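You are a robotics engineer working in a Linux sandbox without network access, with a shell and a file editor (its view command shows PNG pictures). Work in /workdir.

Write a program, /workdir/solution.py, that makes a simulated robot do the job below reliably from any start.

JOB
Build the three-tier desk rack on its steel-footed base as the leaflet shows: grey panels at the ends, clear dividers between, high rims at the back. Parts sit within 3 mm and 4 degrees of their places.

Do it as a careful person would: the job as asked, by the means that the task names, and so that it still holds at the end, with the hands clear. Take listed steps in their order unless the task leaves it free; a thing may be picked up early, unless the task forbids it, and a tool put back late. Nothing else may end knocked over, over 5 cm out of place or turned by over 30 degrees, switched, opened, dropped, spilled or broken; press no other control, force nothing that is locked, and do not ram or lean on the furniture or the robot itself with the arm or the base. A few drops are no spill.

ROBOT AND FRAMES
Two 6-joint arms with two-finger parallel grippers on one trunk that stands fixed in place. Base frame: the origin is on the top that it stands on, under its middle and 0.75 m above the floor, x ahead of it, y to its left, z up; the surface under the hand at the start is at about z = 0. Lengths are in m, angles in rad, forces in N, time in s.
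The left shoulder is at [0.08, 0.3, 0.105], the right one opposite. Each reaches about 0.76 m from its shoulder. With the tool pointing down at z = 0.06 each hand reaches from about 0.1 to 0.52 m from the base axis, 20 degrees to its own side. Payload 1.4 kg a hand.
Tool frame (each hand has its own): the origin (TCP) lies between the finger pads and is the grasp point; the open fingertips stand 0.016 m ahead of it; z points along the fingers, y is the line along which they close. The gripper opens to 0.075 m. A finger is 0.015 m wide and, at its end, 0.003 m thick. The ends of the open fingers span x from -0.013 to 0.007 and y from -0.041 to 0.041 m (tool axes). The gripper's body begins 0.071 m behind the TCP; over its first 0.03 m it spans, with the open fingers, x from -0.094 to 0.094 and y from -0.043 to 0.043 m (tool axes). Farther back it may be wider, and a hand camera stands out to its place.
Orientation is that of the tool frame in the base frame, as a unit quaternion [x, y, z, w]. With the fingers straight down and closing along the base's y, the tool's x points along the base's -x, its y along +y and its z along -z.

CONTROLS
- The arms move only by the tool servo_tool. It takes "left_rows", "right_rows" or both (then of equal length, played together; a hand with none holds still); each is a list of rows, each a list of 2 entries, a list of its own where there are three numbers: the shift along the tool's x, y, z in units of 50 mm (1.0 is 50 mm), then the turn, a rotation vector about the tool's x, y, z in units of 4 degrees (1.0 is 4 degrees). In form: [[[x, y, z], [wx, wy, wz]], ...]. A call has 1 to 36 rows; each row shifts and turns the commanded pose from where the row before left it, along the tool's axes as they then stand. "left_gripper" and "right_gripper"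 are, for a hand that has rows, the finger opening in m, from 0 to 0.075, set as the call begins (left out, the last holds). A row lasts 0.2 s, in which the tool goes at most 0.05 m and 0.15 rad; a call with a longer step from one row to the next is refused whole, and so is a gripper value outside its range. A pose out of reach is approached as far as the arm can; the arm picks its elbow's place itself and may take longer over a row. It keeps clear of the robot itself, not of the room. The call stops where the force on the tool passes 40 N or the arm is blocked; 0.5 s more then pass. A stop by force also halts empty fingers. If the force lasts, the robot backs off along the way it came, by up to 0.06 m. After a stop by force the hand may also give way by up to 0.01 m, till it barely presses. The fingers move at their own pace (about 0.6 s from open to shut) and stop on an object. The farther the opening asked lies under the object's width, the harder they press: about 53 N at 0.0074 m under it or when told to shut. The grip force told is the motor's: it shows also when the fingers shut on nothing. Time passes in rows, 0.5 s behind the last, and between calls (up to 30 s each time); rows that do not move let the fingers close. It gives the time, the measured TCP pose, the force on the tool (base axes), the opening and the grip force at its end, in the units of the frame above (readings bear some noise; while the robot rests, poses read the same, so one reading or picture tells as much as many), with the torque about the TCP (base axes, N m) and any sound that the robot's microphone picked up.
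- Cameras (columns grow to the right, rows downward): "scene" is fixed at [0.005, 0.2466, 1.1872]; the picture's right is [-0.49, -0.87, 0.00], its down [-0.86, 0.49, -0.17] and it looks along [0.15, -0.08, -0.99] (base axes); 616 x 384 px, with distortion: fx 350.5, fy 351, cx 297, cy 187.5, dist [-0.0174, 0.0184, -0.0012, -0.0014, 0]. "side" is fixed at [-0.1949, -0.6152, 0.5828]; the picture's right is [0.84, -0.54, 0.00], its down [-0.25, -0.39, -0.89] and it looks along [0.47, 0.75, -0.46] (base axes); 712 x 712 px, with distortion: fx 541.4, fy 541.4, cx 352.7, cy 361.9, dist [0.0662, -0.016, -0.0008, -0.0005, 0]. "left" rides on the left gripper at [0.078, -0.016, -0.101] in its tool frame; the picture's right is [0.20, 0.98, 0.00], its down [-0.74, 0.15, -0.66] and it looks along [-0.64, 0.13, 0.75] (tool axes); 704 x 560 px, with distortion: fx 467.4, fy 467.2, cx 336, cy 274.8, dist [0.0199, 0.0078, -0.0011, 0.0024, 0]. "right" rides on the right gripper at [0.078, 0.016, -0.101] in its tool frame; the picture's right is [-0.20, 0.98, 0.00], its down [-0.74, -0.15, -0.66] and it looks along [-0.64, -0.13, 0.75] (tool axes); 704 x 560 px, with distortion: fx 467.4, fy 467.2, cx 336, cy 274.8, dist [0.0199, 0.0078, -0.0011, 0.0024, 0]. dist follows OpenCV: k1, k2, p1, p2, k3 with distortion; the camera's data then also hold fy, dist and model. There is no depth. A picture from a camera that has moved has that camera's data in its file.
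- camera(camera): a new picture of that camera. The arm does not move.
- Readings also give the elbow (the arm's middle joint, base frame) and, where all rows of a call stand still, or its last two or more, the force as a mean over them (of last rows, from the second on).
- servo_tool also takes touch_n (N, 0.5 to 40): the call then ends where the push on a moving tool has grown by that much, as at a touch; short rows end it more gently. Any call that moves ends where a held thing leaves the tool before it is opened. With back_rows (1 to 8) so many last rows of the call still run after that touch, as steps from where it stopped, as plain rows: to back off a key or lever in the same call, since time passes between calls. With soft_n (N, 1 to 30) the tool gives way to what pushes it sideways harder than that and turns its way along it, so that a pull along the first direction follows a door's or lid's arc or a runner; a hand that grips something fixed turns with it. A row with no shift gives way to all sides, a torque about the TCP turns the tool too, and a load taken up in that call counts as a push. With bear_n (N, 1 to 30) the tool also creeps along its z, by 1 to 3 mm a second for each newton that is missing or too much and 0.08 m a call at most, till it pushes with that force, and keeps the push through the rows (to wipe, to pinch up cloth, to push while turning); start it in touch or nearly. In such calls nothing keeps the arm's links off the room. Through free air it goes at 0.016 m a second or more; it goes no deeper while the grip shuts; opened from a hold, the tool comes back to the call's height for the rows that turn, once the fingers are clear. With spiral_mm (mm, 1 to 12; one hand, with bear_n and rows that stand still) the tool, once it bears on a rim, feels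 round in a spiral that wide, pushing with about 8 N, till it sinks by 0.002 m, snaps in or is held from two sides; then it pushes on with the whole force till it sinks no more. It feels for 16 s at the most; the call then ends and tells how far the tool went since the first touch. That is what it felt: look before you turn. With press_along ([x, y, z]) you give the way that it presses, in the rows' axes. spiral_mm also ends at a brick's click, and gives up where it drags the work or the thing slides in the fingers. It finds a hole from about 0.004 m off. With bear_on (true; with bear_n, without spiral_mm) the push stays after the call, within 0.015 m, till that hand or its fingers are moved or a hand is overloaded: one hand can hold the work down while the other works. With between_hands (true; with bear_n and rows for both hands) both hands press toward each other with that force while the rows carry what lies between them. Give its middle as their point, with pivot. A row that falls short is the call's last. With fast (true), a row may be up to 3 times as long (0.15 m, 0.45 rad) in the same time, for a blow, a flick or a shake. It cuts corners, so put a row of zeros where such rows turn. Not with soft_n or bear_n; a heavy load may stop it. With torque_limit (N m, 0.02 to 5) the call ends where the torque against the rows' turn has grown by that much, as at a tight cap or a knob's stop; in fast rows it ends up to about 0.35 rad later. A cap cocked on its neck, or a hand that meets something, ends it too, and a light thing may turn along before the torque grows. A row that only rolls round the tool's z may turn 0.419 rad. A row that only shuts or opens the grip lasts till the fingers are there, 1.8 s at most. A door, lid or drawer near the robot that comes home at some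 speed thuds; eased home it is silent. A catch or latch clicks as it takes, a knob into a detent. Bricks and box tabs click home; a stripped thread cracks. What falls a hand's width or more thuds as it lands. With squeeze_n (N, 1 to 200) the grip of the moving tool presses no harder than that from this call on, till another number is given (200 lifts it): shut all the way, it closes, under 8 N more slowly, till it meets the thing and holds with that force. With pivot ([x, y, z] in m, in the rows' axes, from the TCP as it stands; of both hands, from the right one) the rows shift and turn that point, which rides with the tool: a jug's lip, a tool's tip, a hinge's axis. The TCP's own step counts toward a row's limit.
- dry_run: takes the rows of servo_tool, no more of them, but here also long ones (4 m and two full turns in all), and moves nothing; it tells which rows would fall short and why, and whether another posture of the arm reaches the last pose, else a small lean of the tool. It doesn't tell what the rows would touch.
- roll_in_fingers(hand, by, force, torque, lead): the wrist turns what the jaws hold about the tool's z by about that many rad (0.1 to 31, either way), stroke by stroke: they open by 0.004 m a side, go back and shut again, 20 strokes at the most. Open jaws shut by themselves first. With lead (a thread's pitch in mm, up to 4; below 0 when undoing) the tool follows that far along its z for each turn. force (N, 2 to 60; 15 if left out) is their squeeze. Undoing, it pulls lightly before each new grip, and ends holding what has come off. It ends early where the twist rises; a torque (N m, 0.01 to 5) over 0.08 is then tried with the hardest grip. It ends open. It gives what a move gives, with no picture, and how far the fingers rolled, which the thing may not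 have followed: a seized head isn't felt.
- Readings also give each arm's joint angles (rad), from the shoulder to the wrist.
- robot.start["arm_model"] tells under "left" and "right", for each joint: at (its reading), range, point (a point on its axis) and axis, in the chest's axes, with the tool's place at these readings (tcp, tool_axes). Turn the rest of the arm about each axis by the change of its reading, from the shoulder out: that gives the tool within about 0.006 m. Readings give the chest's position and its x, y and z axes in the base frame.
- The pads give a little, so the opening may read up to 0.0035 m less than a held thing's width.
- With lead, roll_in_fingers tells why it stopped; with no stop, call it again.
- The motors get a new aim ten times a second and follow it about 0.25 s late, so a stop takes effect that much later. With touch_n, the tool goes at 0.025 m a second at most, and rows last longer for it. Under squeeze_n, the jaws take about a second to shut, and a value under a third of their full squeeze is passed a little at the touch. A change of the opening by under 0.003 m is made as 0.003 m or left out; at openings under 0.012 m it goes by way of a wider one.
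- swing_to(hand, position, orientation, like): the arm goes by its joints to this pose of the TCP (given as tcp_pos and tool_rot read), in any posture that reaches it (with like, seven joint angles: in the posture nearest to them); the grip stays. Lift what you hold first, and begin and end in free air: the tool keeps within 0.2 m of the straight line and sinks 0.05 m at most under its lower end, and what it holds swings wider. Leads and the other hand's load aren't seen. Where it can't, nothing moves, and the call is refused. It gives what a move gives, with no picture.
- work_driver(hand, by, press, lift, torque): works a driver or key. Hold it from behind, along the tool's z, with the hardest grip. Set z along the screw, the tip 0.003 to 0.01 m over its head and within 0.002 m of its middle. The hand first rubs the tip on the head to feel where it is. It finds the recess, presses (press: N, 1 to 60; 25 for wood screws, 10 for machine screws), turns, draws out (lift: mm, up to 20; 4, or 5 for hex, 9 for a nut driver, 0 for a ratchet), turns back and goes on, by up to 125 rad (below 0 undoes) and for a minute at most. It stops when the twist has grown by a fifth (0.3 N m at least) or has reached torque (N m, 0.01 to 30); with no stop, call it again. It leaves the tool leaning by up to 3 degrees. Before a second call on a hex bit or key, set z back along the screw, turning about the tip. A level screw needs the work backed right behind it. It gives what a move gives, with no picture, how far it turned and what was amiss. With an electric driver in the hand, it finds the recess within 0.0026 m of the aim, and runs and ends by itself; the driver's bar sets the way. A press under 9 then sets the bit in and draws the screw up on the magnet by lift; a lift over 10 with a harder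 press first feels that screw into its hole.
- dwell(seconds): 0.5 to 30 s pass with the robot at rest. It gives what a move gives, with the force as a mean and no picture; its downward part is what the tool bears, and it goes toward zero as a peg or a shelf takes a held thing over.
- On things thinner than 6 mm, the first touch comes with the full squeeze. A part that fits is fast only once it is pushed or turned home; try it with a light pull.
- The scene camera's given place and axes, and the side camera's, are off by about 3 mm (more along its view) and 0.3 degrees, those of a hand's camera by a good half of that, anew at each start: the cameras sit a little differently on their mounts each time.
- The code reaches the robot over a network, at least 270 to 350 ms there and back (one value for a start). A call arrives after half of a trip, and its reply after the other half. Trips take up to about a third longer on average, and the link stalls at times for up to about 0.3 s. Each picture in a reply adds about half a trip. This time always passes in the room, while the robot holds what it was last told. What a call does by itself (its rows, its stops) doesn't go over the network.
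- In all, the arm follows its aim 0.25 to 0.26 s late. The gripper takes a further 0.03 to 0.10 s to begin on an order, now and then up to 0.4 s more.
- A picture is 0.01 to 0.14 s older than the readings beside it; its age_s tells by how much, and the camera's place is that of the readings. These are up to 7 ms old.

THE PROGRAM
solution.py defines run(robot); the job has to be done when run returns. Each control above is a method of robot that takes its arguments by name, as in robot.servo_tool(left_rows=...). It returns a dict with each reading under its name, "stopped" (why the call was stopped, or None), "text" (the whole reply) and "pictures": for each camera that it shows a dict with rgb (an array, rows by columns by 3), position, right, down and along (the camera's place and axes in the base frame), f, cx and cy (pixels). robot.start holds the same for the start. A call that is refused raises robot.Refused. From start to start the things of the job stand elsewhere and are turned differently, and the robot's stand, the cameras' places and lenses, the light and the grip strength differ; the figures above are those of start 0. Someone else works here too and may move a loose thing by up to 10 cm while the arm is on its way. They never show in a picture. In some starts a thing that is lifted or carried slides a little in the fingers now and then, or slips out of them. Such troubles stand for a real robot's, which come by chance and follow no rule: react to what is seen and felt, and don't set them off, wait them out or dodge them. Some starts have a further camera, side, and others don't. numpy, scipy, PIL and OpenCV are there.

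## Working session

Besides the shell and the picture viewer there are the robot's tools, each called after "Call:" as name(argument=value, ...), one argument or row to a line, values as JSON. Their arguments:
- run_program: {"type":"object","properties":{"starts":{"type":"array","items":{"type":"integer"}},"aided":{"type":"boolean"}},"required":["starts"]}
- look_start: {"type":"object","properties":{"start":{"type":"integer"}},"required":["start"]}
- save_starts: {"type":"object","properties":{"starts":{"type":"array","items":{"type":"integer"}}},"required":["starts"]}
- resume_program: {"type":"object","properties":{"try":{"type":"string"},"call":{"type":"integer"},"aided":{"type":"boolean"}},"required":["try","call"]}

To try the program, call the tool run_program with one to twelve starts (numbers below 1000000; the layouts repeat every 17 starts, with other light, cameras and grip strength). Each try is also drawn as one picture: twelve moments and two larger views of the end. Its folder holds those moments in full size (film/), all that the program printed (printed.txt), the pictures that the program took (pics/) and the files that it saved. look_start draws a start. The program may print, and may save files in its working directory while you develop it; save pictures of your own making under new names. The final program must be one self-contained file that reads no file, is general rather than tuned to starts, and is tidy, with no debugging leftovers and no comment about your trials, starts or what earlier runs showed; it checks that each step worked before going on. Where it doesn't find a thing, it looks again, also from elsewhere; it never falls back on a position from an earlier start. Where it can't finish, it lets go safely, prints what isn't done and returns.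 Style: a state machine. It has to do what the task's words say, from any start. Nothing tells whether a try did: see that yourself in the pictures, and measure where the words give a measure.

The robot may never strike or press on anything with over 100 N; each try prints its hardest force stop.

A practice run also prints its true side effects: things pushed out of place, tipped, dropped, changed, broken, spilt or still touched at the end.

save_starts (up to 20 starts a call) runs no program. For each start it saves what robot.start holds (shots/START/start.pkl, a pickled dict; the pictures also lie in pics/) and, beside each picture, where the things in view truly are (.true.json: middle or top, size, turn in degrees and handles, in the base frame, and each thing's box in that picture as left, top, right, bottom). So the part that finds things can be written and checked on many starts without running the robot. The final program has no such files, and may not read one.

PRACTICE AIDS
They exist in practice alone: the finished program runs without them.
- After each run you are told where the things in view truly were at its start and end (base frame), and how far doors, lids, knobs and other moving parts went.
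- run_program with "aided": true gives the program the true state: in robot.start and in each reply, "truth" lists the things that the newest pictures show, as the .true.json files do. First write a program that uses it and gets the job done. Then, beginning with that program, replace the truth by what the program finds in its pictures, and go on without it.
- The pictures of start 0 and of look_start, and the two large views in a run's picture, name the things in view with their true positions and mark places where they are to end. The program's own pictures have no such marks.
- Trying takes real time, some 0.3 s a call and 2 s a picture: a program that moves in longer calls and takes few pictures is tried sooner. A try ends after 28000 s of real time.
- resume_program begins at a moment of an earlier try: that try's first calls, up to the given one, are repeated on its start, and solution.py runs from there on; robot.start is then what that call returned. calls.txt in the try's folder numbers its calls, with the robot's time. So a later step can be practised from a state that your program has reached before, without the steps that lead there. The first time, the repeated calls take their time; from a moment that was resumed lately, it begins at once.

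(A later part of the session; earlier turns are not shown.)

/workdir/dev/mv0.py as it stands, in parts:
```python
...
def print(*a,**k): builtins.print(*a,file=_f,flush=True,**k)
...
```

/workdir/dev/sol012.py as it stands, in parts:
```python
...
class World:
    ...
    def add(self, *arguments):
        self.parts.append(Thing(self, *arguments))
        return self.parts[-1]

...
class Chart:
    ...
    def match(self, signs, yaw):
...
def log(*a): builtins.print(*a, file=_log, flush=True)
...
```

View /workdir/start0/pics/000_side.png

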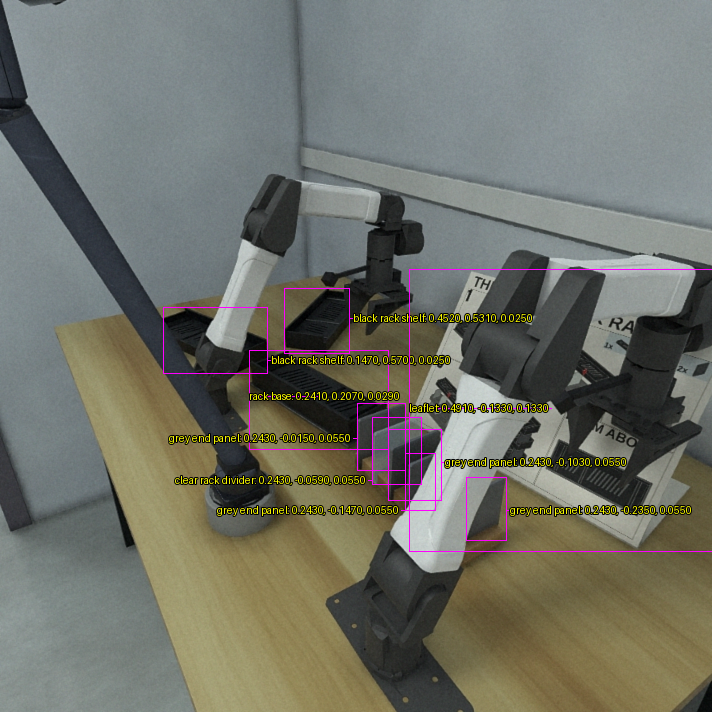

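```bash
cd /workdir; for s in 2 43 51 52 54 55 56 59 63 65; do echo "--- $s"; grep -E '^(!!|####)' runs/012_start$s/log.txt | cut -c1-130 | awk '/^####/{printf "[%s %s %s] ", $3,$4,$5; next}{print}' ; echo; done; ls runs/012_start2
```

```text
--- 2
[base by left] [clear divider by] [grey panel by] [grey panel by] [shelf by left] !! TROUBLE the left arm stopped: stopped in row 13 (left hand): the held thing left the tool; the commanded pose is now the measur
!! TROUBLE the shelf is not where it should be
[shelf by left] !! TROUBLE the left arm stopped: stopped in row 8 (left hand): the held thing left the tool; the commanded pose is now the measure
!! TROUBLE the shelf is not where it should be
!! TROUBLE the shelf is nowhere to be seen

--- 43
[base by right] [grey panel by] [clear divider by] [grey panel by] [shelf by left] [grey panel by] [grey panel by] [clear divider by] [shelf by left] [shelf by left] 
--- 51
[base by left] [grey panel by] [grey panel by] [clear divider by] [shelf by left] [grey panel by] [grey panel by] !! TROUBLE the grey panel is not where it was
[clear divider by] [shelf by left] [shelf by left] 
--- 52
[base by right] [grey panel by] !! TROUBLE the right arm stopped: out of reach
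[grey panel by] !! TROUBLE the right arm stopped: out of reach
[grey panel by] !! TROUBLE the right arm stopped: out of reach
[grey panel by] !! TROUBLE the right arm stopped: out of reach
[grey panel by] !! TROUBLE no clear way for the right arm

--- 54
[base by left] [grey panel by] [clear divider by] [grey panel by] [shelf by left] [grey panel by] [grey panel by] !! TROUBLE the grey panel is not where it was
!! TROUBLE the shelf is not where it should be
!! TROUBLE the left arm stopped: out of reach
!! TROUBLE the left arm stopped: out of reach
!! TROUBLE the left arm stopped: out of reach

--- 55
!! TROUBLE the holder is not where it should be
[base by left] [grey panel by] [grey panel by] !! TROUBLE the right arm stopped: out of reach
[grey panel by] !! TROUBLE the right arm stopped: out of reach
[grey panel by] !! TROUBLE the right arm stopped: out of reach
[grey panel by] !! TROUBLE the right arm stopped: out of reach

--- 56
[base by left] [grey panel by] [grey panel by] [clear divider by] [shelf by left] !! TROUBLE the left arm stopped: stopped in row 8 (left hand): the held thing left the tool; the commanded pose is now the measure
[shelf by left] [clear divider by] [grey panel by] [grey panel by] [shelf by left] !! TROUBLE the shelf is not where it was
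!! TROUBLE the shelf is not where it should be
[shelf by left] [shelf by left] 
--- 59
[base by left] [grey panel by] [clear divider by] [grey panel by] !! TROUBLE the right arm stopped: out of reach
[shelf by left] [grey panel by] !! TROUBLE the right arm stopped: out of reach
!! TROUBLE the right arm stopped: out of reach
!! TROUBLE the right arm stopped: out of reach
!! TROUBLE the right arm stopped: out of reach

--- 63
[base by left] [grey panel by] [grey panel by] [clear divider by] [shelf by left] [grey panel by] [grey panel by] !! TROUBLE the grey panel is not where it was
[clear divider by] [shelf by left] 
--- 65
!! TROUBLE the holder is nowhere to be seen
[base by right] [grey panel by] [clear divider by] [grey panel by] [shelf by right] [grey panel by] !! TROUBLE the grey panel is not where it was
!! TROUBLE the grey panel is not where it was
!! TROUBLE the grey panel is not where it was
!! TROUBLE the grey panel is not where it was

calls.txt
film
film.png
log.txt
ov
pics
printed.txt
rec.pkl
solution.py
```

```bash
cd /workdir; f=runs/012_start2/log.txt; n=$(grep -n 'held thing left' $f | head -1 | cut -d: -f1); sed -n "$((n-12)),$((n+4))p" $f | cut -c1-260; echo; f=runs/012_start56/log.txt; n=$(grep -n 'held thing left' $f | head -1 | cut -d: -f1); sed -n "$((n-4)),$((n+2))p" $f | cut -c1-260; echo ------; f=runs/012_start43/log.txt; n=$(grep -n '^#### move shelf' $f | head -1 | cut -d: -f1); sed -n "$n,+110p" $f | grep -v 'sup    0' | cut -c1-220
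```

```text
   #133 fit left  shelf      x1 score 0.79 sup  640/ 802 d [  1.6   0.3   0.6 | -0.16  0.17 -0.13] 0.5s
   -> rel [-25.6  -0.8 -64.4 |  0.12 -0.47  0.35] doubt [0.8 0.8 1.1] true ([0.184, 0.707, 0.025], -76.0, 0, 'est', [0.181, 0.71, 0.024])
   #134 t440 l n6 at [0.2275 0.7197 0.0728] miss [ -1.5  -2.0  -0.4 | -0.36  0.19  0.02] dq [ 1 -3  6  4  1 -1] F [2.3, 5.6, 0.3] w 0.0281
   #135 fit left  shelf      x1 score 0.00 sup    0/   0 d [  0.0  -0.0   0.0 |  0.00 -0.00  0.00] 0.0s
   #135 fit left  base       x4 score 0.00 sup    0/   0 d [ -0.0   0.0   0.0 |  0.00  0.00 -0.00] 0.0s
   #135 fit left  holder     x4 score 0.00 sup    0/   0 d [  0.0  -0.0   0.0 |  0.00  0.00  0.00] 0.0s
   #135 fit left  leaflet    x1 score 0.00 sup    0/   0 d [  0.0   0.0  -0.0 |  0.00 -0.00  0.00] 0.0s
   #135 fit left  shelf      x1 score 0.68 sup  512/ 747 d [  0.6   0.1   1.0 | -0.01  0.14 -0.11] 1.0s
   #135 fit left  shelf      x1 score 0.68 sup  512/ 747 d [  0.6   0.1   0.9 | -0.00  0.17 -0.12] 0.9s
   -> rel [ -7.1   2.3 -24.8 | -0.37  0.22  0.05] doubt [0.7 0.8 1. ] true ([0.184, 0.707, 0.025], -76.0, 0, 'est', [0.181, 0.71, 0.024])
   #136 t443 l n4 at [0.2281 0.722  0.047 ] miss [ -0.2   0.1   0.7 | -0.36  0.12  0.17] dq [  1   6 -14  15   0   3] F [-0.9, -0.5, 1.9] w 0.0281
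== grasp  #136 t443 real 1496
   #138 servo_tool | stopped in row 13 (left hand): the held thing left the tool; the commanded pose is now the measured one
!! TROUBLE the left arm stopped: stopped in row 13 (left hand): the held thing left the tool; the commanded pose is now the measured one
== recover  #138 t449 real 1503
   #141 t455 l n8 at [0.2298 0.7236 0.1631] miss [  0.6  -0.6   2.8 |  0.39 -0.25  0.19] dq [-1 -8  3 -2  0  5] F [-3.4, -6.8, -4.5] w 0.0281
   viewpoint left ['base'] cost 0.40 [-0.22 -0.3   2.16  1.14  0.07 -1.8 ] 0.4s

   -> rel [ -8.0  -2.4 -23.4 |  0.43  0.11 -0.37] doubt [0.9 0.8 1.1] true ([0.482, 0.365, 0.025], 87.0, 0, 'est', [0.48, 0.365, 0.024])
   #132 t428 l n4 at [0.4314 0.3689 0.049 ] miss [  0.3   0.9   2.5 |  0.04 -0.24  0.18] dq [ 2 -4 -4  4  0  1] F [-0.1, -0.1, 1.7] w 0.0277
   #133 t429 l n2 at [0.4306 0.3687 0.0455] miss [ -0.6   0.5  -1.0 |  0.19  0.14  0.12] dq [ 0  0  4 -3  4  3] F [-1.3, -0.7, 1.4] w 0.0277
== grasp  #133 t429 real 1495
   #135 servo_tool | stopped in row 8 (left hand): the held thing left the tool; the commanded pose is now the measured one
!! TROUBLE the left arm stopped: stopped in row 8 (left hand): the held thing left the tool; the commanded pose is now the measured one
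== recover  #135 t434 real 1501
------
#### move shelf by left lean 30 grip [0.    0.049 0.046] q 0.28 to [ 0.246 -0.028  0.11 ] -26 on base
== approach  #119 t414 real 1488
   #120 servo_tool | head pan, tilt: [-0.15, 0.96]
   #120 t421 l n7 at [0.4829 0.2591 0.1139] miss [ -3.1  -0.6  -2.6 |  0.22  0.92  0.08] dq [-3  5  1 13  2  5] F [-2.7, -0.7, -0.5] w 0.0283
   #121 fit left  shelf      x1 score 0.83 sup  615/ 718 d [  1.1   1.6   1.5 | -0.21 -0.40  0.09] 0.5s
   -> rel [-31.6   1.8 -58.9 | -0.86  0.78  0.41] doubt [1.5 1.3 1.7] true ([0.524, 0.223, 0.025], 49.0, 0, 'est', [0.523, 0.228, 0.025])
   #122 servo_tool | head pan, tilt: [-0.15, 0.96]
   #122 t424 l n5 at [0.4869 0.2598 0.075 ] miss [  1.2   0.1   1.5 |  0.04 -0.25  0.05] dq [ 0  0 -5  1  2  0] F [0.5, -0.1, 1.3] w 0.0283
   #123 fit left  shelf      x1 score 0.82 sup  697/ 840 d [  0.0   0.8   0.0 | -0.13 -0.17 -0.06] 0.5s
   -> rel [-16.1  -0.7 -24.7 | -0.07 -0.11 -0.32] doubt [1.4 1.3 1.6] true ([0.524, 0.223, 0.025], 49.0, 0, 'est', [0.522, 0.228, 0.025])
   #124 servo_tool | head pan, tilt: [-0.15, 0.96]
   #124 t427 l n4 at [0.4861 0.2608 0.0482] miss [  0.5   0.8   1.8 |  0.25 -0.14  0.04] dq [ 0 -1 -4  4  5 -1] F [-1.0, -0.9, 1.5] w 0.0283
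   #125 servo_tool | head pan, tilt: [-0.15, 0.96]
   #125 t429 l n2 at [0.4867 0.2597 0.0457] miss [  0.9  -0.3  -0.7 | -0.08 -0.34 -0.22] dq [  0  -2   7 -13  -1  -4] F [-1.7, -1.0, 1.9] w 0.0283
== grasp  #125 t429 real 1505
   #126 servo_tool | head pan, tilt: [-0.15, 0.96]
   #127 servo_tool | head pan, tilt: [-0.15, 0.96]
   #127 t435 l n13 at [0.4862 0.2601 0.1124] miss [ -0.1   0.3  -2.2 | -0.15  0.23 -0.27] dq [ 2  1  6 -6 -5 -6] F [-0.2, -0.7, -4.7] w 0.0058
== carry  #127 t435 real 1513
   #128 fit left  shelf      x1 score 0.82 sup  684/ 819 d [ -0.4  -0.8  -1.2 |  0.07 -0.22 -0.13] 0.8s
   -> off [135.7 350.6 -42.7 | -0.07  0.02 74.31] doubt [2.4 2.7 3.7] in hand [  0.5  -0.1  -1.2 | -0.03 -0.40  0.12] true ([135.8, 348.8, -45.0], 'yaw', 74.0, 'tilt', 1)
   #129 servo_tool | head pan, tilt: [-0.15, 0.96]
   #129 t444 r n19 at [ 0.2841 -0.2937  0.3324] miss [ -1.0   0.0   0.1 |  0.26  0.02 -0.10] dq [-6 -2  0  4  6  0] F [0.6, 1.5, 1.6] w 0.0283
   route left corners 4 gaps [41. 23.] goal [-1.    0.07  1.53  1.09  0.25  0.49] 0.2s
   #130 servo_tool | head pan, tilt: [-0.15, 0.96]
   #130 t450 l n20 at [0.2687 0.0171 0.1853] miss [  0.1   1.6  -2.4 |  0.29  0.47  0.25] dq [ 5  2  5  2 -4  2] F [3.3, -3.5, 0.3] w 0.0058
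== align  #130 t450 real 1535
   #131 fit left  shelf      x1 score 0.81 sup  667/ 814 d [ -0.0  -0.1  -0.0 | -0.02 -0.01 -0.03] 0.5s
   -> off [ -0.9   1.5  30.2 |  0.12  0.58  0.24] doubt [2.8 3.1 4.2] in hand [  0.5  -0.1  -1.2 | -0.00 -0.40  0.13] true ([-1.8, 1.4, 28.0], 'yaw', 0.0, 'tilt', 1)
   viewpoint right ['base', 'shelf'] cost 0.56 [ 1.27 -0.19  1.64  1.4  -0.29  0.29] 0.7s
   #132 servo_tool | head pan, tilt: [-0.15, 0.96]
   #132 t459 r n18 at [ 0.1888 -0.0964  0.2256] miss [  1.0   4.5   5.9 |  1.53 -0.76 -0.23] dq [  5   0 -21  -7  -7  -8] F [0.7, -0.4, 0.7] w 0.0283
   #133 fit right base       x4 score 0.77 sup  664/ 845 d [ -0.2   0.2  -0.6 |  0.03  0.01  0.21] 2.1s
   #133 fit right base       x4 score 0.77 sup  664/ 845 d [ -0.2   0.2  -0.6 |  0.03  0.02  0.22] 2.8s
   #133 fit right base       x1 score 0.79 sup  552/ 693 d [  0.0   0.0  -0.2 |  0.05  0.11  0.11] 0.1s
   #133 fit right base       x1 score 0.79 sup  552/ 693 d [  0.0   0.1  -0.2 |  0.08  0.18  0.18] 1.7s
   #133 fit right shelf      x1 score 0.70 sup  752/1003 d [ -2.5  -0.3  -1.2 |  0.82 -0.03 -0.27] 0.8s
   #133 fit right shelf      x1 score 0.71 sup  752/1003 d [ -2.5  -0.3  -1.2 |  0.83 -0.03 -0.27] 0.7s
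   -> off [ -3.4   1.5  28.8 |  0.84  0.61 -0.06] doubt [0.5 1.  0.9] in hand [  0.6  -0.1  -1.4 | -0.06 -0.41  0.15] true ([-2.7, 0.9, 28.0], 'yaw', 0.0, 'tilt', 1)
   #134 servo_tool | head pan, tilt: [-0.15, 0.96]
   #134 t465 l n3 at [0.2681 0.0147 0.1705] miss [ -0.4  -0.4   0.7 |  0.27 -0.02 -0.07] dq [-3  4 -8  8  3  0] F [2.9, -3.2, 0.2] w 0.0058
   #135 fit left  shelf      x1 score 0.84 sup  691/ 814 d [ -0.0  -0.0   0.0 | -0.02  0.05 -0.00] 0.0s
   -> off [ -0.2  -0.7  14.5 |  0.66  0.09 -0.05] doubt [1.5 1.8 2.4] in hand [  0.6  -0.1  -1.4 | -0.06 -0.39  0.15] true ([-0.0, 0.0, 14.0], 'yaw', 0.0, 'tilt', 1)
   #136 fit right base       x4 score 0.80 sup  624/ 767 d [  0.3   0.1  -0.5 |  0.07  0.17 -0.05] 0.1s
   #136 fit right base       x1 score 0.80 sup  535/ 661 d [  0.2   0.0  -0.4 | -0.00  0.16 -0.03] 0.0s
   #136 fit right shelf      x1 score 0.73 sup  836/1144 d [ -0.0   0.4  -0.2 |  0.11  0.06 -0.07] 0.6s
   #136 fit right shelf      x1 score 0.73 sup  835/1144 d [ -0.0   0.4  -0.2 |  0.12  0.06 -0.07] 0.6s
   -> off [ -0.5  -0.4  14.5 |  0.75  0.08 -0.08] doubt [0.5 0.8 0.9] in hand [  0.6  -0.1  -1.4 | -0.06 -0.39  0.15] true ([-0.0, 0.0, 14.0], 'yaw', 0.0, 'tilt', 1)
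== seat  #136 t465 real 1570
   #137 servo_tool | head pan, tilt: [-0.15, 0.96]
   #137 t471 l n6 at [0.2686 0.0149 0.1575] miss [  0.1   0.0  -0.4 |  0.33  0.06  0.04] dq [-1  5 -5  5  3  0] F [4.3, -3.8, -0.2] w 0.0058
   #138 servo_tool | head pan, tilt: [-0.15, 0.96]
   #138 t473 l n4 at [0.268  0.0156 0.157 ] miss [ -0.7   0.8   5.7 | -0.67 -0.37  0.06] dq [  0 -14  -4   5   0   2] F [2.5, -2.9, 2.5] w 0.0058
   #139 fit left  leaflet    x1 score 0.68 sup   12/  10 d [  1.5  -1.4   2.1 |  0.06 -0.14 -0.10] 0.2s
   #139 fit left  shelf      x1 score 0.84 sup  691/ 814 d [ -0.0  -0.1   0.1 | -0.07  0.04 -0.02] 0.2s
   -> off [ -0.2  -0.2   1.9 |  0.43 -0.54  0.08] doubt [1.7 1.8 2.7] in hand [  0.6  -0.1  -1.4 | -0.02 -0.34  0.14] true ([-0.0, 0.0, 1.0], 'yaw', 0.0, 'tilt', 0)
   #140 servo_tool | head pan, tilt: [-0.15, 0.96]
   #140 t476 l n6 at [0.2667 0.0173 0.1557] miss [ -1.6   1.9  11.8 | -1.02 -0.57 -0.00] dq [  0 -25 -15  20  -1   1] F [3.1, -2.7, 6.8] w 0.0058
   #141 fit left  leaflet    x1 score 0.68 sup   12/  10 d [  0.8  -0.7   1.1 |  0.03 -0.07 -0.06] 0.5s
   #141 fit left  shelf      x1 score 0.84 sup  701/ 815 d [ -0.8  -0.0   0.1 | -0.01  1.16 -0.07] 0.7s
   -> off [ -2.2   0.1   0.9 | -0.29 -0.34  0.07] doubt [1.9 2.1 3. ] in hand [  0.5  -0.1  -1.4 |  0.01  0.77  0.16] true ([-2.2, 0.0, 1.0], 'yaw', 0.0, 'tilt', 1)
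== release  #141 t476 real 1590
   #142 servo_tool | head pan, tilt: [-0.15, 0.96]
   #143 servo_tool | head pan, tilt: [-0.15, 0.96]
   #144 servo_tool | head pan, tilt: [-0.15, 0.96]
   #144 t484 l n13 at [0.2699 0.0142 0.228 ] miss [  2.4  -3.5   2.3 | -1.02 -0.73 -0.12] dq [  0  -3   1 -20   0  -2] F [-3.3, 3.9, -4.0] w 0.0276
== check  #144 t484 real 1598
```

```bash
cd /workdir; for s in 51 63 65 54; do f=runs/012_start$s/log.txt; n=$(grep -n 'is not where it was' $f | head -1 | cut -d: -f1); echo "--- $s"; sed -n "$((n-12)),$((n))p" $f | grep -v 'sup    0' | grep -v 'head pan'| cut -c1-150; done; for s in 7 55 65; do echo "--- $s"; grep -E 'chart|TROUBLE|found|holder +x7' runs/012_start$s/log.txt | grep -v 'sup    0' | head -60| cut -c1-140 | grep -E 'holder'; done
```

```text
--- 51
   -> off [ -2.6  -8.7   2.1 |  0.61  0.25 -1.47] doubt [2.3 2.  1.5] in hand  true ([-0.5, 0.1, -0.4], 'yaw', 0.0, 'tilt', 0)
== approach  #210 t630 real 1810
   route right corners 3 gaps [52. 36.] goal [0.74 0.62 0.73 0.88 0.62 0.4 ] 0.0s
   #211 t638 r n13 at [0.4134 0.1326 0.2669] miss [  3.2   2.0  -1.9 |  0.13  0.26 -0.37] dq [ -1  16 -16  -2  -1  -8] F [-6.3, -4.9, -5.2] w 0.0281
   #212 fit right shelf      x1 score 0.63 sup   42/  63 d [ -0.0   0.2   0.4 | -0.07 -0.10  0.06] 0.4s
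   #212 fit right base       x7 score 0.43 sup   31/  67 d [  0.3  -0.5  -1.1 | -0.07 -0.11  0.12] 0.2s
   #212 fit right base       x7 score 0.43 sup   31/  67 d [  0.4  -0.6  -1.0 | -0.07 -0.14  0.12] 0.3s
   #212 fit right grey panel x1 score 0.42 sup   31/  67 d [  0.1   0.6  -1.3 |  0.09  0.03  0.14] 0.1s
   #212 fit right grey panel x1 score 0.43 sup   31/  67 d [  0.0   0.6  -1.3 |  0.08  0.11  0.13] 0.1s
   -> rel [-59.4  -2.9 -31.9 |  0.17 -0.03  0.31] doubt [2.7 1.8 1.9] true ([0.416, 0.157, 0.171], -7.0, 0, 'est', [0.414, 0.16, 0.173])
!! TROUBLE the grey panel is not where it was
--- 63
   route left corners 3 gaps [54. 71.] goal [-0.91 -0.26  1.79  0.84 -0.    1.8 ] 0.1s
   #230 t659 l n11 at [ 0.253  -0.0208  0.2689] miss [  0.5  -0.3   2.6 | -0.26 -0.58  0.06] dq [-2 -3 -3 -4  6 -2] F [-1.7, 4.2, -2.8] w 0.0277
   #231 fit left  base       x6 score 0.67 sup  977/1436 d [  2.5  -0.3  -1.4 |  0.66 -0.77 -0.07] 1.0s
   #231 fit left  base       x6 score 0.67 sup  976/1436 d [  2.5  -0.3  -1.4 |  0.66 -0.77 -0.07] 1.1s
   #231 fit left  holder     x2 score 0.70 sup   33/  41 d [  1.1   2.3   2.2 |  0.08 -0.13  0.07] 0.1s
   #231 fit left  leaflet    x1 score 0.77 sup   46/  55 d [  0.3   1.1  -0.4 | -0.00  0.00 -0.04] 0.1s
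   #231 fit left  shelf      x1 score 0.70 sup  795/1130 d [  0.5  -0.5  -0.7 |  0.98 -0.65 -0.36] 0.4s
   #231 fit left  shelf      x1 score 0.71 sup  793/1130 d [  0.5  -0.5  -0.7 |  1.02 -0.68 -0.35] 0.6s
   #231 fit left  grey panel x1 score 0.30 sup   72/ 204 d [ -2.0  -0.4 -10.7 | -0.27  0.41 -0.18] 0.2s
   #231 fit left  grey panel x1 score 0.32 sup   72/ 204 d [ -2.1  -1.4 -10.9 | -1.41  1.02  0.69] 0.3s
   -> off [ -0.9  -2.3  70.3 |  0.37 -0.13  0.05] doubt [1.  2.8 4.4] in hand [  0.1   0.1   1.2 |  0.06  6.16 -0.23] true ([-1.2, -1.6, 57.6], 'yaw',
!! TROUBLE the grey panel is not where it was
--- 65
   #207 t591 r n28 at [ 0.5194 -0.2114  0.2443] miss [ -1.9   0.6   1.9 |  0.15  0.01  0.03] dq [ 0 -9  8 -1  2 -2] F [-3.8, 0.8, -2.5] w 0.0051
== align  #207 t591 real 1719
   #208 fit right grey panel x1 score 0.37 sup   37/  94 d [  0.1  -0.3  -0.1 | -0.28 -0.16 -0.15] 0.0s
   #208 fit right grey panel x1 score 0.38 sup   38/  94 d [  0.0  -1.0  -0.7 | -1.28 -0.10 -0.22] 0.4s
   -> off [ -1.6   1.2  48.2 |  0.16  0.05  0.10] doubt [2.2 2.8 3.3] in hand [  0.2   0.0  -0.3 | -0.10  0.25 -0.42] true ([-2.3, -1.4, 34.6], 'yaw',
!! TROUBLE the grey panel is not where it was
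--- 54
   #190 t567 r n27 at [0.1922 0.2398 0.2616] miss [ -0.1  -1.0  -5.7 | -1.07 -0.07  0.02] dq [ 1  3  7  6 -2  3] F [0.3, -5.0, -3.7] w 0.0050
== align  #190 t567 real 1668
   #191 fit right shelf      x1 score 0.74 sup   93/ 122 d [  0.2   1.7  -0.6 | -0.00 -0.04 -0.13] 0.3s
   #191 fit right grey panel x1 score 0.43 sup   45/  98 d [  0.0  -0.3  -0.2 | -0.39 -0.24  0.05] 0.0s
   #191 fit right grey panel x1 score 0.46 sup   53/  98 d [ -0.1  -1.5  -4.2 | -3.55  0.04 -0.01] 0.1s
   -> off [ -0.6  -1.2  65.2 | -0.75 -0.61  0.23] doubt [1.2 2.4 2.5] in hand [ -0.7   0.0   0.9 |  0.06  0.19 -0.04] true ([-1.2, -1.7, 60.6], 'yaw',
!! TROUBLE the grey panel is not where it was
--- 7
   chart holder 4 views 0.38 [0.044 0.518] -105
   #12 fit scene holder     x7 score 0.27 sup   48/ 169 d [  7.9   1.5  -1.8 |  0.08 -0.05 -2.89] 1.3s
   #12 fit side  holder     x7 score 0.23 sup   65/ 261 d [ 21.9  14.7  -2.1 |  0.13  0.22 -4.52] 1.2s
   #12 fit scene holder     x7 score 0.28 sup   49/ 171 d [  5.5   3.2  -1.7 |  0.06 -0.03 -3.48] 1.1s
   #12 fit side  holder     x7 score 0.25 sup   55/ 221 d [ 21.8  20.4  -3.1 |  0.16  0.12 -8.74] 1.1s
   #18 fit left  holder     x7 score 0.07 sup   15/ 212 d [  0.9  -0.7  -0.0 |  0.02  0.13 -0.46] 3.7s
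   chart holder 10 views 0.38 [ 0.506 -0.094] -9
   #24 fit scene holder     x7 score 0.28 sup   46/ 160 d [  2.9  -7.6  -1.9 |  0.05  0.15  0.56] 3.0s
   #24 fit side  holder     x7 score 0.25 sup   65/ 255 d [-17.9  24.0  -3.9 |  0.02  0.31  6.87] 1.9s
   #24 fit scene holder     x7 score 0.40 sup   34/ 110 d [-30.5  36.6  -5.1 |  0.01  0.08  4.57] 1.5s
   #24 fit side  holder     x7 score 0.22 sup   59/ 233 d [ 44.7  22.2   8.0 | -0.16 -0.28  6.86] 1.8s
--- 55
   chart holder 4 views 0.73 [ 0.236 -0.232] -93
   #12 fit scene holder     x7 score 0.68 sup  125/ 176 d [ -3.5   2.1  -0.3 | -0.07  0.01  2.57] 5.8s
   #12 fit side  holder     x7 score 0.72 sup  125/ 168 d [  1.8  -2.5   2.8 |  0.03  0.15  0.17] 90.9s
   #12 fit scene holder     x7 score 0.64 sup  103/ 154 d [ -0.6   0.5   0.0 | -0.13 -0.08  0.06] 0.3s
   #12 fit side  holder     x7 score 0.71 sup  123/ 168 d [  1.0  -1.5   1.9 |  0.05  0.14  0.06] 0.4s
   #20 fit right holder     x7 score 0.66 sup  191/ 281 d [  0.8   0.2   0.0 | -0.55 -0.36  0.06] 1.2s
   #22 fit right holder     x7 score 0.84 sup  215/ 263 d [ -3.2  -1.0   0.4 |  0.21 -0.10 -0.09] 1.8s
   chart holder 10 views 0.58 [ 0.242 -0.232] -93
   #24 fit scene holder     x7 score 0.67 sup  124/ 175 d [ -3.9  -1.6   0.0 | -0.07 -0.00  2.75] 2.5s
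   #24 fit side  holder     x7 score 0.72 sup  124/ 168 d [  1.5  -4.3   0.6 |  0.03  0.18  0.07] 0.4s
   #24 fit scene holder     x7 score 0.64 sup  103/ 154 d [ -0.6   0.8   0.2 | -0.12 -0.07  0.09] 0.2s
   #24 fit side  holder     x7 score 0.71 sup  123/ 169 d [  1.0  -2.9   0.4 |  0.05  0.16  0.01] 0.3s
   #32 fit left  holder     x7 score 0.77 sup  682/ 954 d [ -0.8  -0.0   0.8 |  0.13 -0.46  0.32] 2.1s
   #32 fit left  holder     x7 score 0.77 sup  683/ 954 d [ -0.8   0.0   0.8 |  0.17 -0.46  0.34] 4.9s
   #34 fit left  holder     x7 score 0.70 sup  662/ 920 d [ -2.5  -0.7  -2.3 | -0.49  0.11  0.10] 2.2s
   #34 fit left  holder     x7 score 0.70 sup  662/ 920 d [ -2.6  -0.7  -2.3 | -0.51  0.11  0.10] 4.5s
   #36 fit left  holder     x7 score 0.68 sup  750/1081 d [ -0.6  -0.6  -1.8 | -0.21 -0.04  0.16] 2.1s
   #36 fit left  holder     x7 score 0.69 sup  750/1081 d [ -0.7  -0.6  -1.8 | -0.21 -0.04  0.16] 1.4s
!! TROUBLE the holder is not where it should be
   chart holder 4 views 0.77 [ 0.242 -0.232] -90
   #45 fit scene holder     x7 score 0.67 sup  124/ 179 d [ -4.1  -1.0   0.2 | -0.08 -0.03 -0.09] 0.7s
   #45 fit side  holder     x7 score 0.71 sup  126/ 173 d [  1.3  -4.4   0.8 |  0.00  0.25 -0.02] 0.1s
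   #45 fit scene holder     x7 score 0.64 sup  115/ 173 d [ -0.5   1.0   0.1 | -0.12 -0.08  0.04] 0.1s
   #45 fit side  holder     x7 score 0.71 sup  128/ 178 d [  0.8  -2.9   0.3 |  0.04  0.19 -0.06] 0.1s
   #53 fit right holder     x7 score 0.65 sup  202/ 306 d [  1.2  -2.9   0.4 |  0.00 -0.10 -0.11] 0.3s
   #55 fit right holder     x7 score 0.84 sup  219/ 261 d [ -1.7  -0.2   0.4 |  0.11 -0.02  0.01] 0.3s
   chart holder 10 views 0.66 [ 0.242 -0.232] -90
   #57 fit scene holder     x7 score 0.67 sup  124/ 179 d [ -4.0  -1.1   0.4 | -0.08 -0.03 -0.10] 0.6s
   #57 fit side  holder     x7 score 0.71 sup  126/ 173 d [  1.1  -4.3   1.0 | -0.00  0.25 -0.02] 0.1s
   #57 fit scene holder     x7 score 0.64 sup  115/ 173 d [ -0.5   0.9   0.3 | -0.12 -0.08  0.04] 0.1s
   #57 fit side  holder     x7 score 0.71 sup  128/ 177 d [  0.6  -2.7   0.5 |  0.04  0.19 -0.06] 0.1s
   #59 fit right holder     x7 score 0.71 sup  581/ 808 d [  1.9  -4.8   1.5 | -0.13 -0.29 -0.19] 1.6s
   #59 fit right holder     x7 score 0.72 sup  582/ 808 d [  1.9  -4.8   1.5 | -0.14 -0.29 -0.19] 0.9s
   found holder [ 0.2378 -0.2291  0.    ] -90.2
   #62 fit left  holder     x7 score 0.76 sup   58/  66 d [ -1.6   0.2  -1.6 | -0.04  0.20  0.07] 0.2s
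   #64 fit left  holder     x7 score 0.81 sup   41/  46 d [ -0.8   0.3  -0.5 | -0.02  0.11  0.02] 0.7s
   #68 fit left  holder     x7 score 0.75 sup   22/  24 d [ -0.6  -0.9  -0.9 | -0.05  0.07  0.02] 0.2s
   #70 fit left  holder     x7 score 0.79 sup   22/  23 d [ -1.4   0.8  -1.8 | -0.09  0.11  0.08] 0.4s
   #76 fit left  holder     x7 score 0.86 sup   88/  98 d [ -0.3  -0.3   0.1 | -0.01  0.06 -0.10] 0.3s
   #78 fit right holder     x7 score 0.71 sup  337/ 467 d [  0.3  -2.8   0.5 | -0.10 -0.71  0.12] 0.5s
   #78 fit right holder     x7 score 0.71 sup  337/ 467 d [  0.3  -2.8   0.5 | -0.08 -0.71  0.11] 0.5s
   #80 fit right holder     x7 score 0.66 sup  345/ 514 d [  0.4  -1.3   0.8 | -0.11 -0.37  0.09] 0.6s
   #80 fit right holder     x7 score 0.66 sup  346/ 514 d [  0.4  -1.3   0.8 | -0.11 -0.38  0.09] 0.5s
   found holder [ 0.2383 -0.2282 -0.0001] -90.1
--- 65
   chart holder 4 views 0.33 [ 0.296 -0.478] -87
   chart holder 10 views 0.35 [ 0.422 -0.412] -105
!! TROUBLE the holder is nowhere to be seen
   chart holder 4 views 0.32 [ 0.734 -0.808] -180
   chart holder 10 views 0.62 [ 0.278 -0.49 ] -93
   #44 fit scene holder     x7 score 0.69 sup  111/ 157 d [ -2.9   5.3   2.5 | -0.00 -0.08  2.85] 2.1s
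   #44 fit side  holder     x7 score 0.64 sup  264/ 404 d [  0.7   1.6  -3.9 | -0.09 -0.20 -0.33] 1.4s
   #44 fit scene holder     x7 score 0.69 sup  111/ 155 d [ -1.1   0.5   2.8 | -0.01 -0.05  0.08] 0.1s
   #44 fit side  holder     x7 score 0.64 sup  265/ 404 d [ -0.5   1.6  -2.4 |  0.02 -0.21  0.03] 0.1s
   #52 fit right holder     x7 score 0.62 sup  782/1035 d [  0.4 -14.7  -0.2 | -1.27  0.11 -1.38] 3.1s
   #52 fit right holder     x7 score 0.70 sup  784/1035 d [  0.4 -14.8  -0.2 | -1.29  0.12 -1.39] 5.6s
   found holder [ 0.2698 -0.4884 -0.0001] -91.6
   #70 fit right holder     x7 score 0.70 sup  355/ 489 d [ -1.1   3.0  -2.9 | -0.39  0.56  0.02] 0.4s
   #70 fit right holder     x7 score 0.71 sup  355/ 489 d [ -1.1   3.1  -2.9 | -0.37  0.57  0.02] 0.5s
   #72 fit right holder     x7 score 0.69 sup  405/ 578 d [ -0.3   0.5  -1.4 | -0.16  0.37 -0.15] 0.7s
   #72 fit right holder     x7 score 0.69 sup  405/ 578 d [ -0.3   0.5  -1.4 | -0.16  0.37 -0.15] 0.6s
   found holder [ 0.2714 -0.4902 -0.0008] -91.8
   found holder [ 0.2714 -0.4902 -0.0007] -91.8
   found holder [ 0.2713 -0.4903 -0.0007] -91.8
```

```bash
cd /workdir; ls runs/012_start7 runs/012_start65/pics | head -30; ls runs | grep 009 | tr '\n' ' '; cat dev/mont.py; cd runs/012_start65/pics; python /workdir/dev/mont.py /tmp/m.png 2 1 0 $(ls *scene.png *side.png 2>/dev/null | sort | sed -n '3,6p')
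```

```text
runs/012_start65/pics:
000_left.json
000_left.png
000_right.json
000_right.png
000_scene.json
000_scene.png
000_side.json
000_side.png
010_scene.json
010_scene.png
011_side.json
011_side.png
016_scene.json
016_scene.png
017_side.json
017_side.png
020_left.json
020_left.png
023_left.json
023_left.png
026_left.json
026_left.png
028_right.json
028_right.png
031_right.json
031_right.png
033_right.json
033_right.png
037_scene.json
009_start35 009_start36 009_start37 009_start39 009_start41 009_start43 009_start44 009_start45 009_start47 009_start48 009_start50 import sys
from PIL import Image, ImageDraw
# usage: mont.py out cols scale rot files...
out=sys.argv[1]; cols=int(sys.argv[2]); sc=float(sys.argv[3]); rot=int(sys.argv[4]); fs=sys.argv[5:]
ims=[]
for f in fs:
    i=Image.open(f).convert('RGB')
    if rot: i=i.rotate(rot,expand=True)
    i=i.resize((int(i.width*sc),int(i.height*sc)),Image.LANCZOS)
    ImageDraw.Draw(i).text((4,4),'/'.join(f.split('/')[-3:]),fill=(255,255,0)); ims.append(i)
w=max(i.width for i in ims);h=max(i.height for i in ims)
W=Image.new('RGB',(w*cols,h*((len(ims)+cols-1)//cols)))
for j,i in enumerate(ims): W.paste(i,((j%cols)*w,(j//cols)*h))
W.save(out)
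```

View /tmp/m.png

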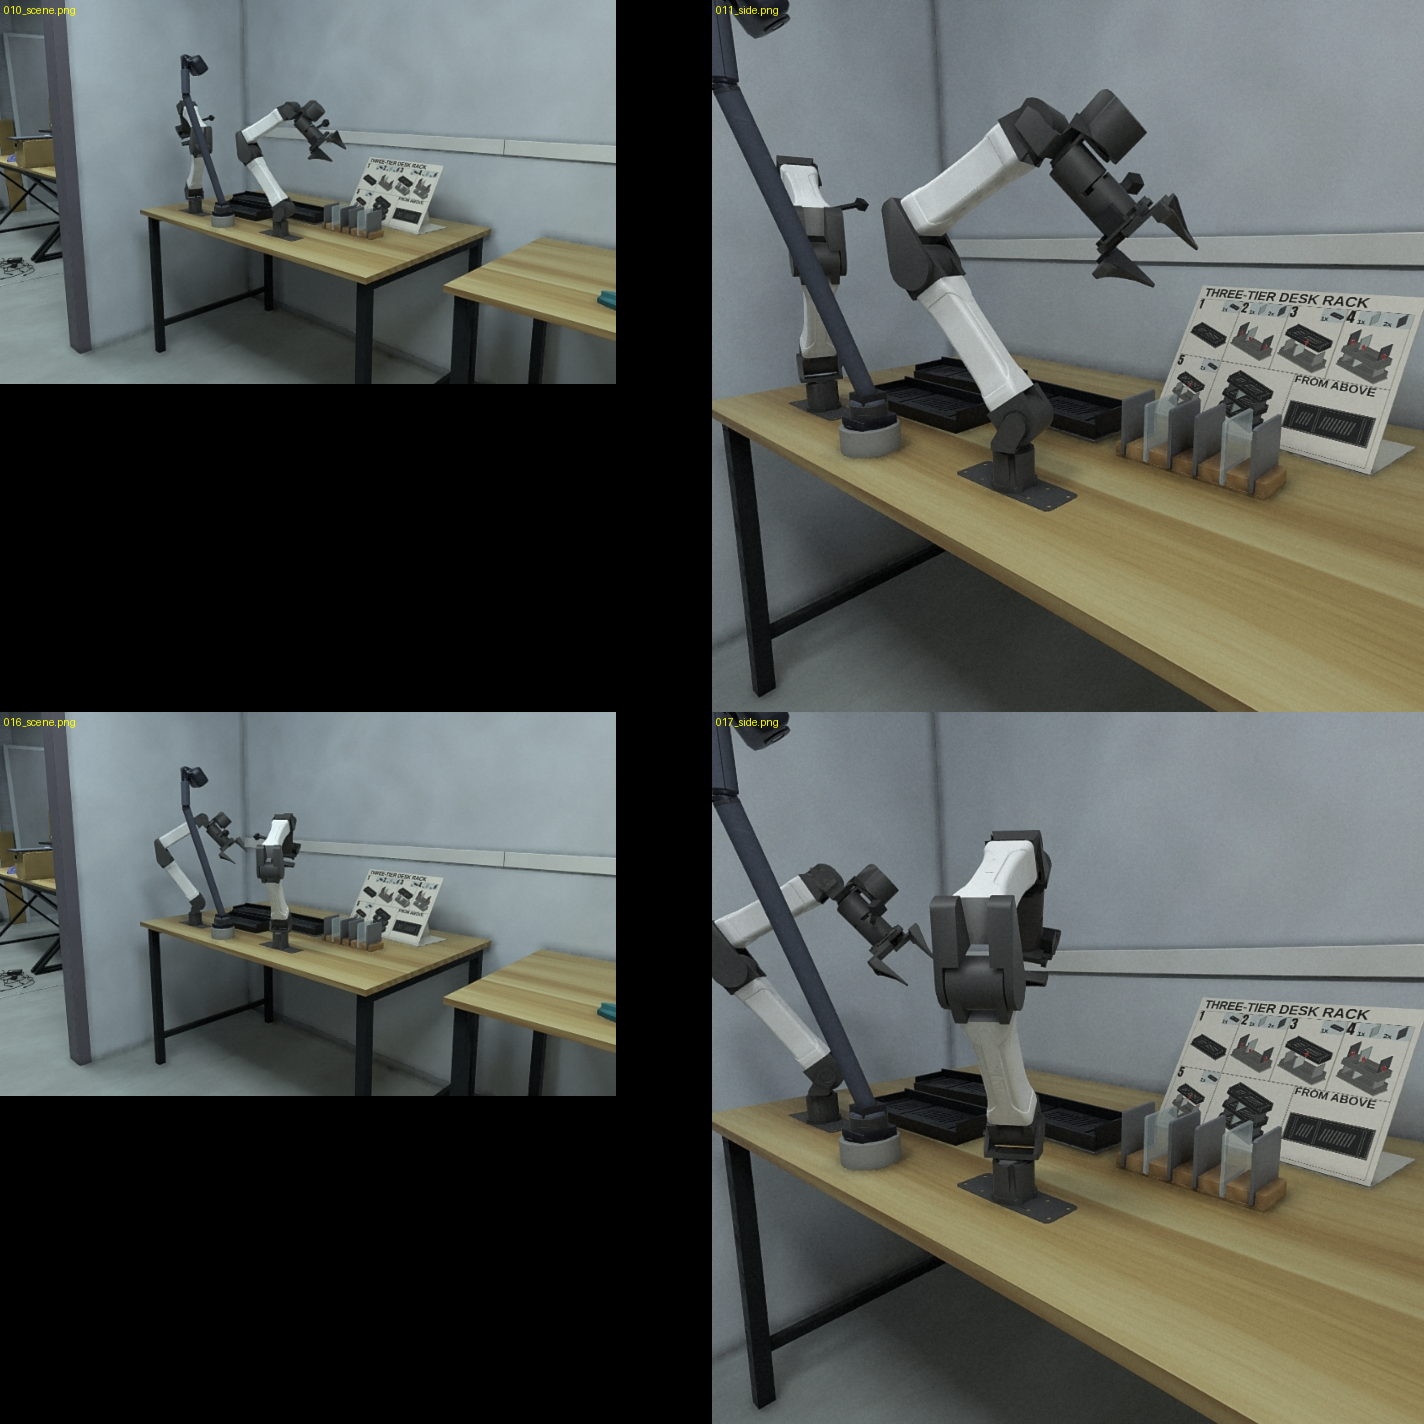

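```bash
cd /workdir; cat > dev/t40.py <<'E'
# statistics of fits by state from the logs
import re,glob,sys,collections
import numpy as np
S=collections.defaultdict(list)
for f in glob.glob(f'/workdir/runs/{sys.argv[1]}_start*/log.txt'):
    st=None;thing=None;seen=set();arm=None
    for l in open(f):
        if l.startswith('=='): st=l.split()[1]
        m=re.match(r'#### move (.*) by (\w+)',l)
        if m: thing,arm=m.group(1),m.group(2)
        m=re.match(r'\s+#(\d+) fit (\w+)\s+(.*?)\s+x(\d) score ([\d.]+) sup\s+(\d+)/\s*(\d+)',l)
        if m and st not in('survey','identify','begin'):
            n,cam,name,k,sc,sup,ex=m.groups()
            if (n,name,k) in seen or int(ex)<8: continue
            seen.add((n,name,k))
            kind='panel' if 'panel' in name or 'divid' in name else name
            tk='panel' if 'panel' in thing or 'divid' in thing else thing
            S[st,tk,'own' if cam==arm else 'oth',kind,'fam' if k!='1' else 'one'].append((float(sc),int(sup),int(ex)))
for k in sorted(S):
    a=np.array(S[k])
    if len(a)>4 and k[3]!='leaflet': print('%-42s n%3d score'%(' '.join(k),len(a)),np.percentile(a[:,0],[0,10,50]).round(2),'sup',np.percentile(a[:,1],[0,10,50]).round(),'exp',np.percentile(a[:,2],[10,50]).round())
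E
python dev/t40.py 012 | grep -E '^(approach|carry|align|seat|check)' | grep -vE '^\w+ (shelf|base) \w+ holder|^(align|seat|check) panel \w+ holder'
```

```text
align panel oth base fam                   n 48 score [0.51 0.65 0.74] sup [ 17. 200. 703.] exp [230. 956.]
align panel oth base one                   n 26 score [0.31 0.58 0.76] sup [ 11. 107. 452.] exp [122. 662.]
align panel oth panel one                  n 54 score [0.3  0.57 0.76] sup [ 40.  72. 122.] exp [ 93. 172.]
align panel oth shelf one                  n 38 score [0.51 0.59 0.72] sup [  8. 102. 490.] exp [131. 605.]
align panel own base fam                   n 88 score [0.49 0.64 0.77] sup [ 32.  81. 351.] exp [104. 426.]
align panel own base one                   n 72 score [0.63 0.71 0.81] sup [ 11.  92. 435.] exp [109. 519.]
align panel own panel one                  n128 score [0.35 0.52 0.64] sup [35. 53. 64.] exp [90. 94.]
align panel own shelf one                  n118 score [0.   0.6  0.77] sup [  0.  29. 235.] exp [ 33. 331.]
align shelf oth base fam                   n 31 score [0.2  0.34 0.64] sup [238. 326. 546.] exp [628. 845.]
align shelf oth base one                   n 10 score [0.78 0.79 0.8 ] sup [360. 366. 545.] exp [447. 688.]
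align shelf oth shelf one                  n 31 score [0.36 0.58 0.7 ] sup [ 12.  89. 347.] exp [133. 478.]
align shelf own base fam                   n 32 score [0.47 0.56 0.7 ] sup [ 34.  67. 100.] exp [ 92. 134.]
align shelf own base one                   n 14 score [0.65 0.69 0.72] sup [58. 76. 92.] exp [102. 122.]
align shelf own shelf one                  n 42 score [0.56 0.64 0.76] sup [ 10.  36. 406.] exp [ 40. 590.]
approach base own base one                 n 20 score [0.7  0.74 0.78] sup [528. 566. 624.] exp [739. 774.]
approach base own shelf one                n 11 score [0.53 0.73 0.81] sup [ 8. 25. 41.] exp [27. 44.]
approach panel own base fam                n 31 score [0.43 0.63 0.71] sup [ 31.  86. 181.] exp [104. 249.]
approach panel own base one                n  8 score [0.68 0.7  0.76] sup [ 74.  87. 126.] exp [114. 150.]
approach panel own holder fam              n 99 score [0.37 0.59 0.69] sup [ 55. 155. 311.] exp [238. 465.]
approach panel own panel one               n102 score [0.31 0.53 0.64] sup [31. 55. 90.] exp [ 96. 134.]
approach shelf own base fam                n 16 score [0.  0.6 0.7] sup [  0. 106. 335.] exp [128. 459.]
approach shelf own shelf one               n 41 score [0.05 0.68 0.79] sup [ 56. 512. 615.] exp [665. 772.]
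carry base own base one                    n 10 score [0.65 0.69 0.76] sup [427. 430. 504.] exp [575. 660.]
carry base own shelf one                   n  6 score [0.   0.32 0.75] sup [ 0.  6. 63.] exp [ 8. 74.]
carry panel own base fam                   n 17 score [0.6  0.66 0.72] sup [ 28.  74. 187.] exp [ 91. 244.]
carry panel own holder fam                 n 37 score [0.58 0.66 0.76] sup [ 54.  90. 191.] exp [115. 283.]
carry panel own panel one                  n 50 score [0.35 0.52 0.64] sup [36. 51. 64.] exp [90. 94.]
carry panel own shelf one                  n  5 score [0.51 0.61 0.76] sup [ 26.  52. 145.] exp [ 64. 176.]
carry shelf own base fam                   n  6 score [0.6  0.6  0.73] sup [ 22.  38. 156.] exp [ 42. 194.]
carry shelf own shelf one                  n 17 score [0.69 0.71 0.79] sup [415. 456. 579.] exp [626. 757.]
check base own base one                    n 10 score [0.73 0.77 0.79] sup [585. 598. 620.] exp [731. 776.]
check panel oth base fam                   n  5 score [0.65 0.67 0.71] sup [296. 299. 548.] exp [409. 773.]
check panel oth panel one                  n  5 score [0.46 0.52 0.71] sup [69. 77. 98.] exp [137. 152.]
check panel own base fam                   n 47 score [0.31 0.5  0.69] sup [ 23.  62. 295.] exp [116. 410.]
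check panel own base one                   n 21 score [0.28 0.75 0.83] sup [  7. 133. 382.] exp [149. 475.]
check panel own panel one                  n 47 score [0.31 0.51 0.63] sup [24. 53. 83.] exp [ 82. 125.]
check panel own shelf one                  n 40 score [0.5  0.61 0.78] sup [ 13.  69. 296.] exp [ 88. 412.]
check shelf own base fam                   n 19 score [0.64 0.66 0.74] sup [432. 447. 615.] exp [585. 820.]
check shelf own base one                   n  6 score [0.59 0.6  0.67] sup [27. 28. 32.] exp [36. 46.]
check shelf own shelf one                  n 22 score [0.62 0.71 0.76] sup [ 19. 281. 579.] exp [380. 750.]
seat panel own base fam                    n 36 score [0.65 0.68 0.75] sup [122. 146. 420.] exp [176. 582.]
seat panel own base one                    n 29 score [0.64 0.69 0.79] sup [ 85. 104. 510.] exp [143. 632.]
seat panel own panel one                   n 47 score [0.41 0.55 0.72] sup [30. 40. 56.] exp [62. 72.]
seat panel own shelf one                   n 45 score [0.42 0.57 0.76] sup [ 12.  53. 209.] exp [ 64. 363.]
seat shelf own base fam                    n 18 score [0.59 0.64 0.7 ] sup [55. 68. 81.] exp [ 82. 114.]
seat shelf own base one                    n  7 score [0.7  0.71 0.72] sup [72. 74. 78.] exp [ 96. 105.]
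seat shelf own shelf one                   n 24 score [0.46 0.69 0.76] sup [ 41.  59. 420.] exp [ 62. 592.]
```

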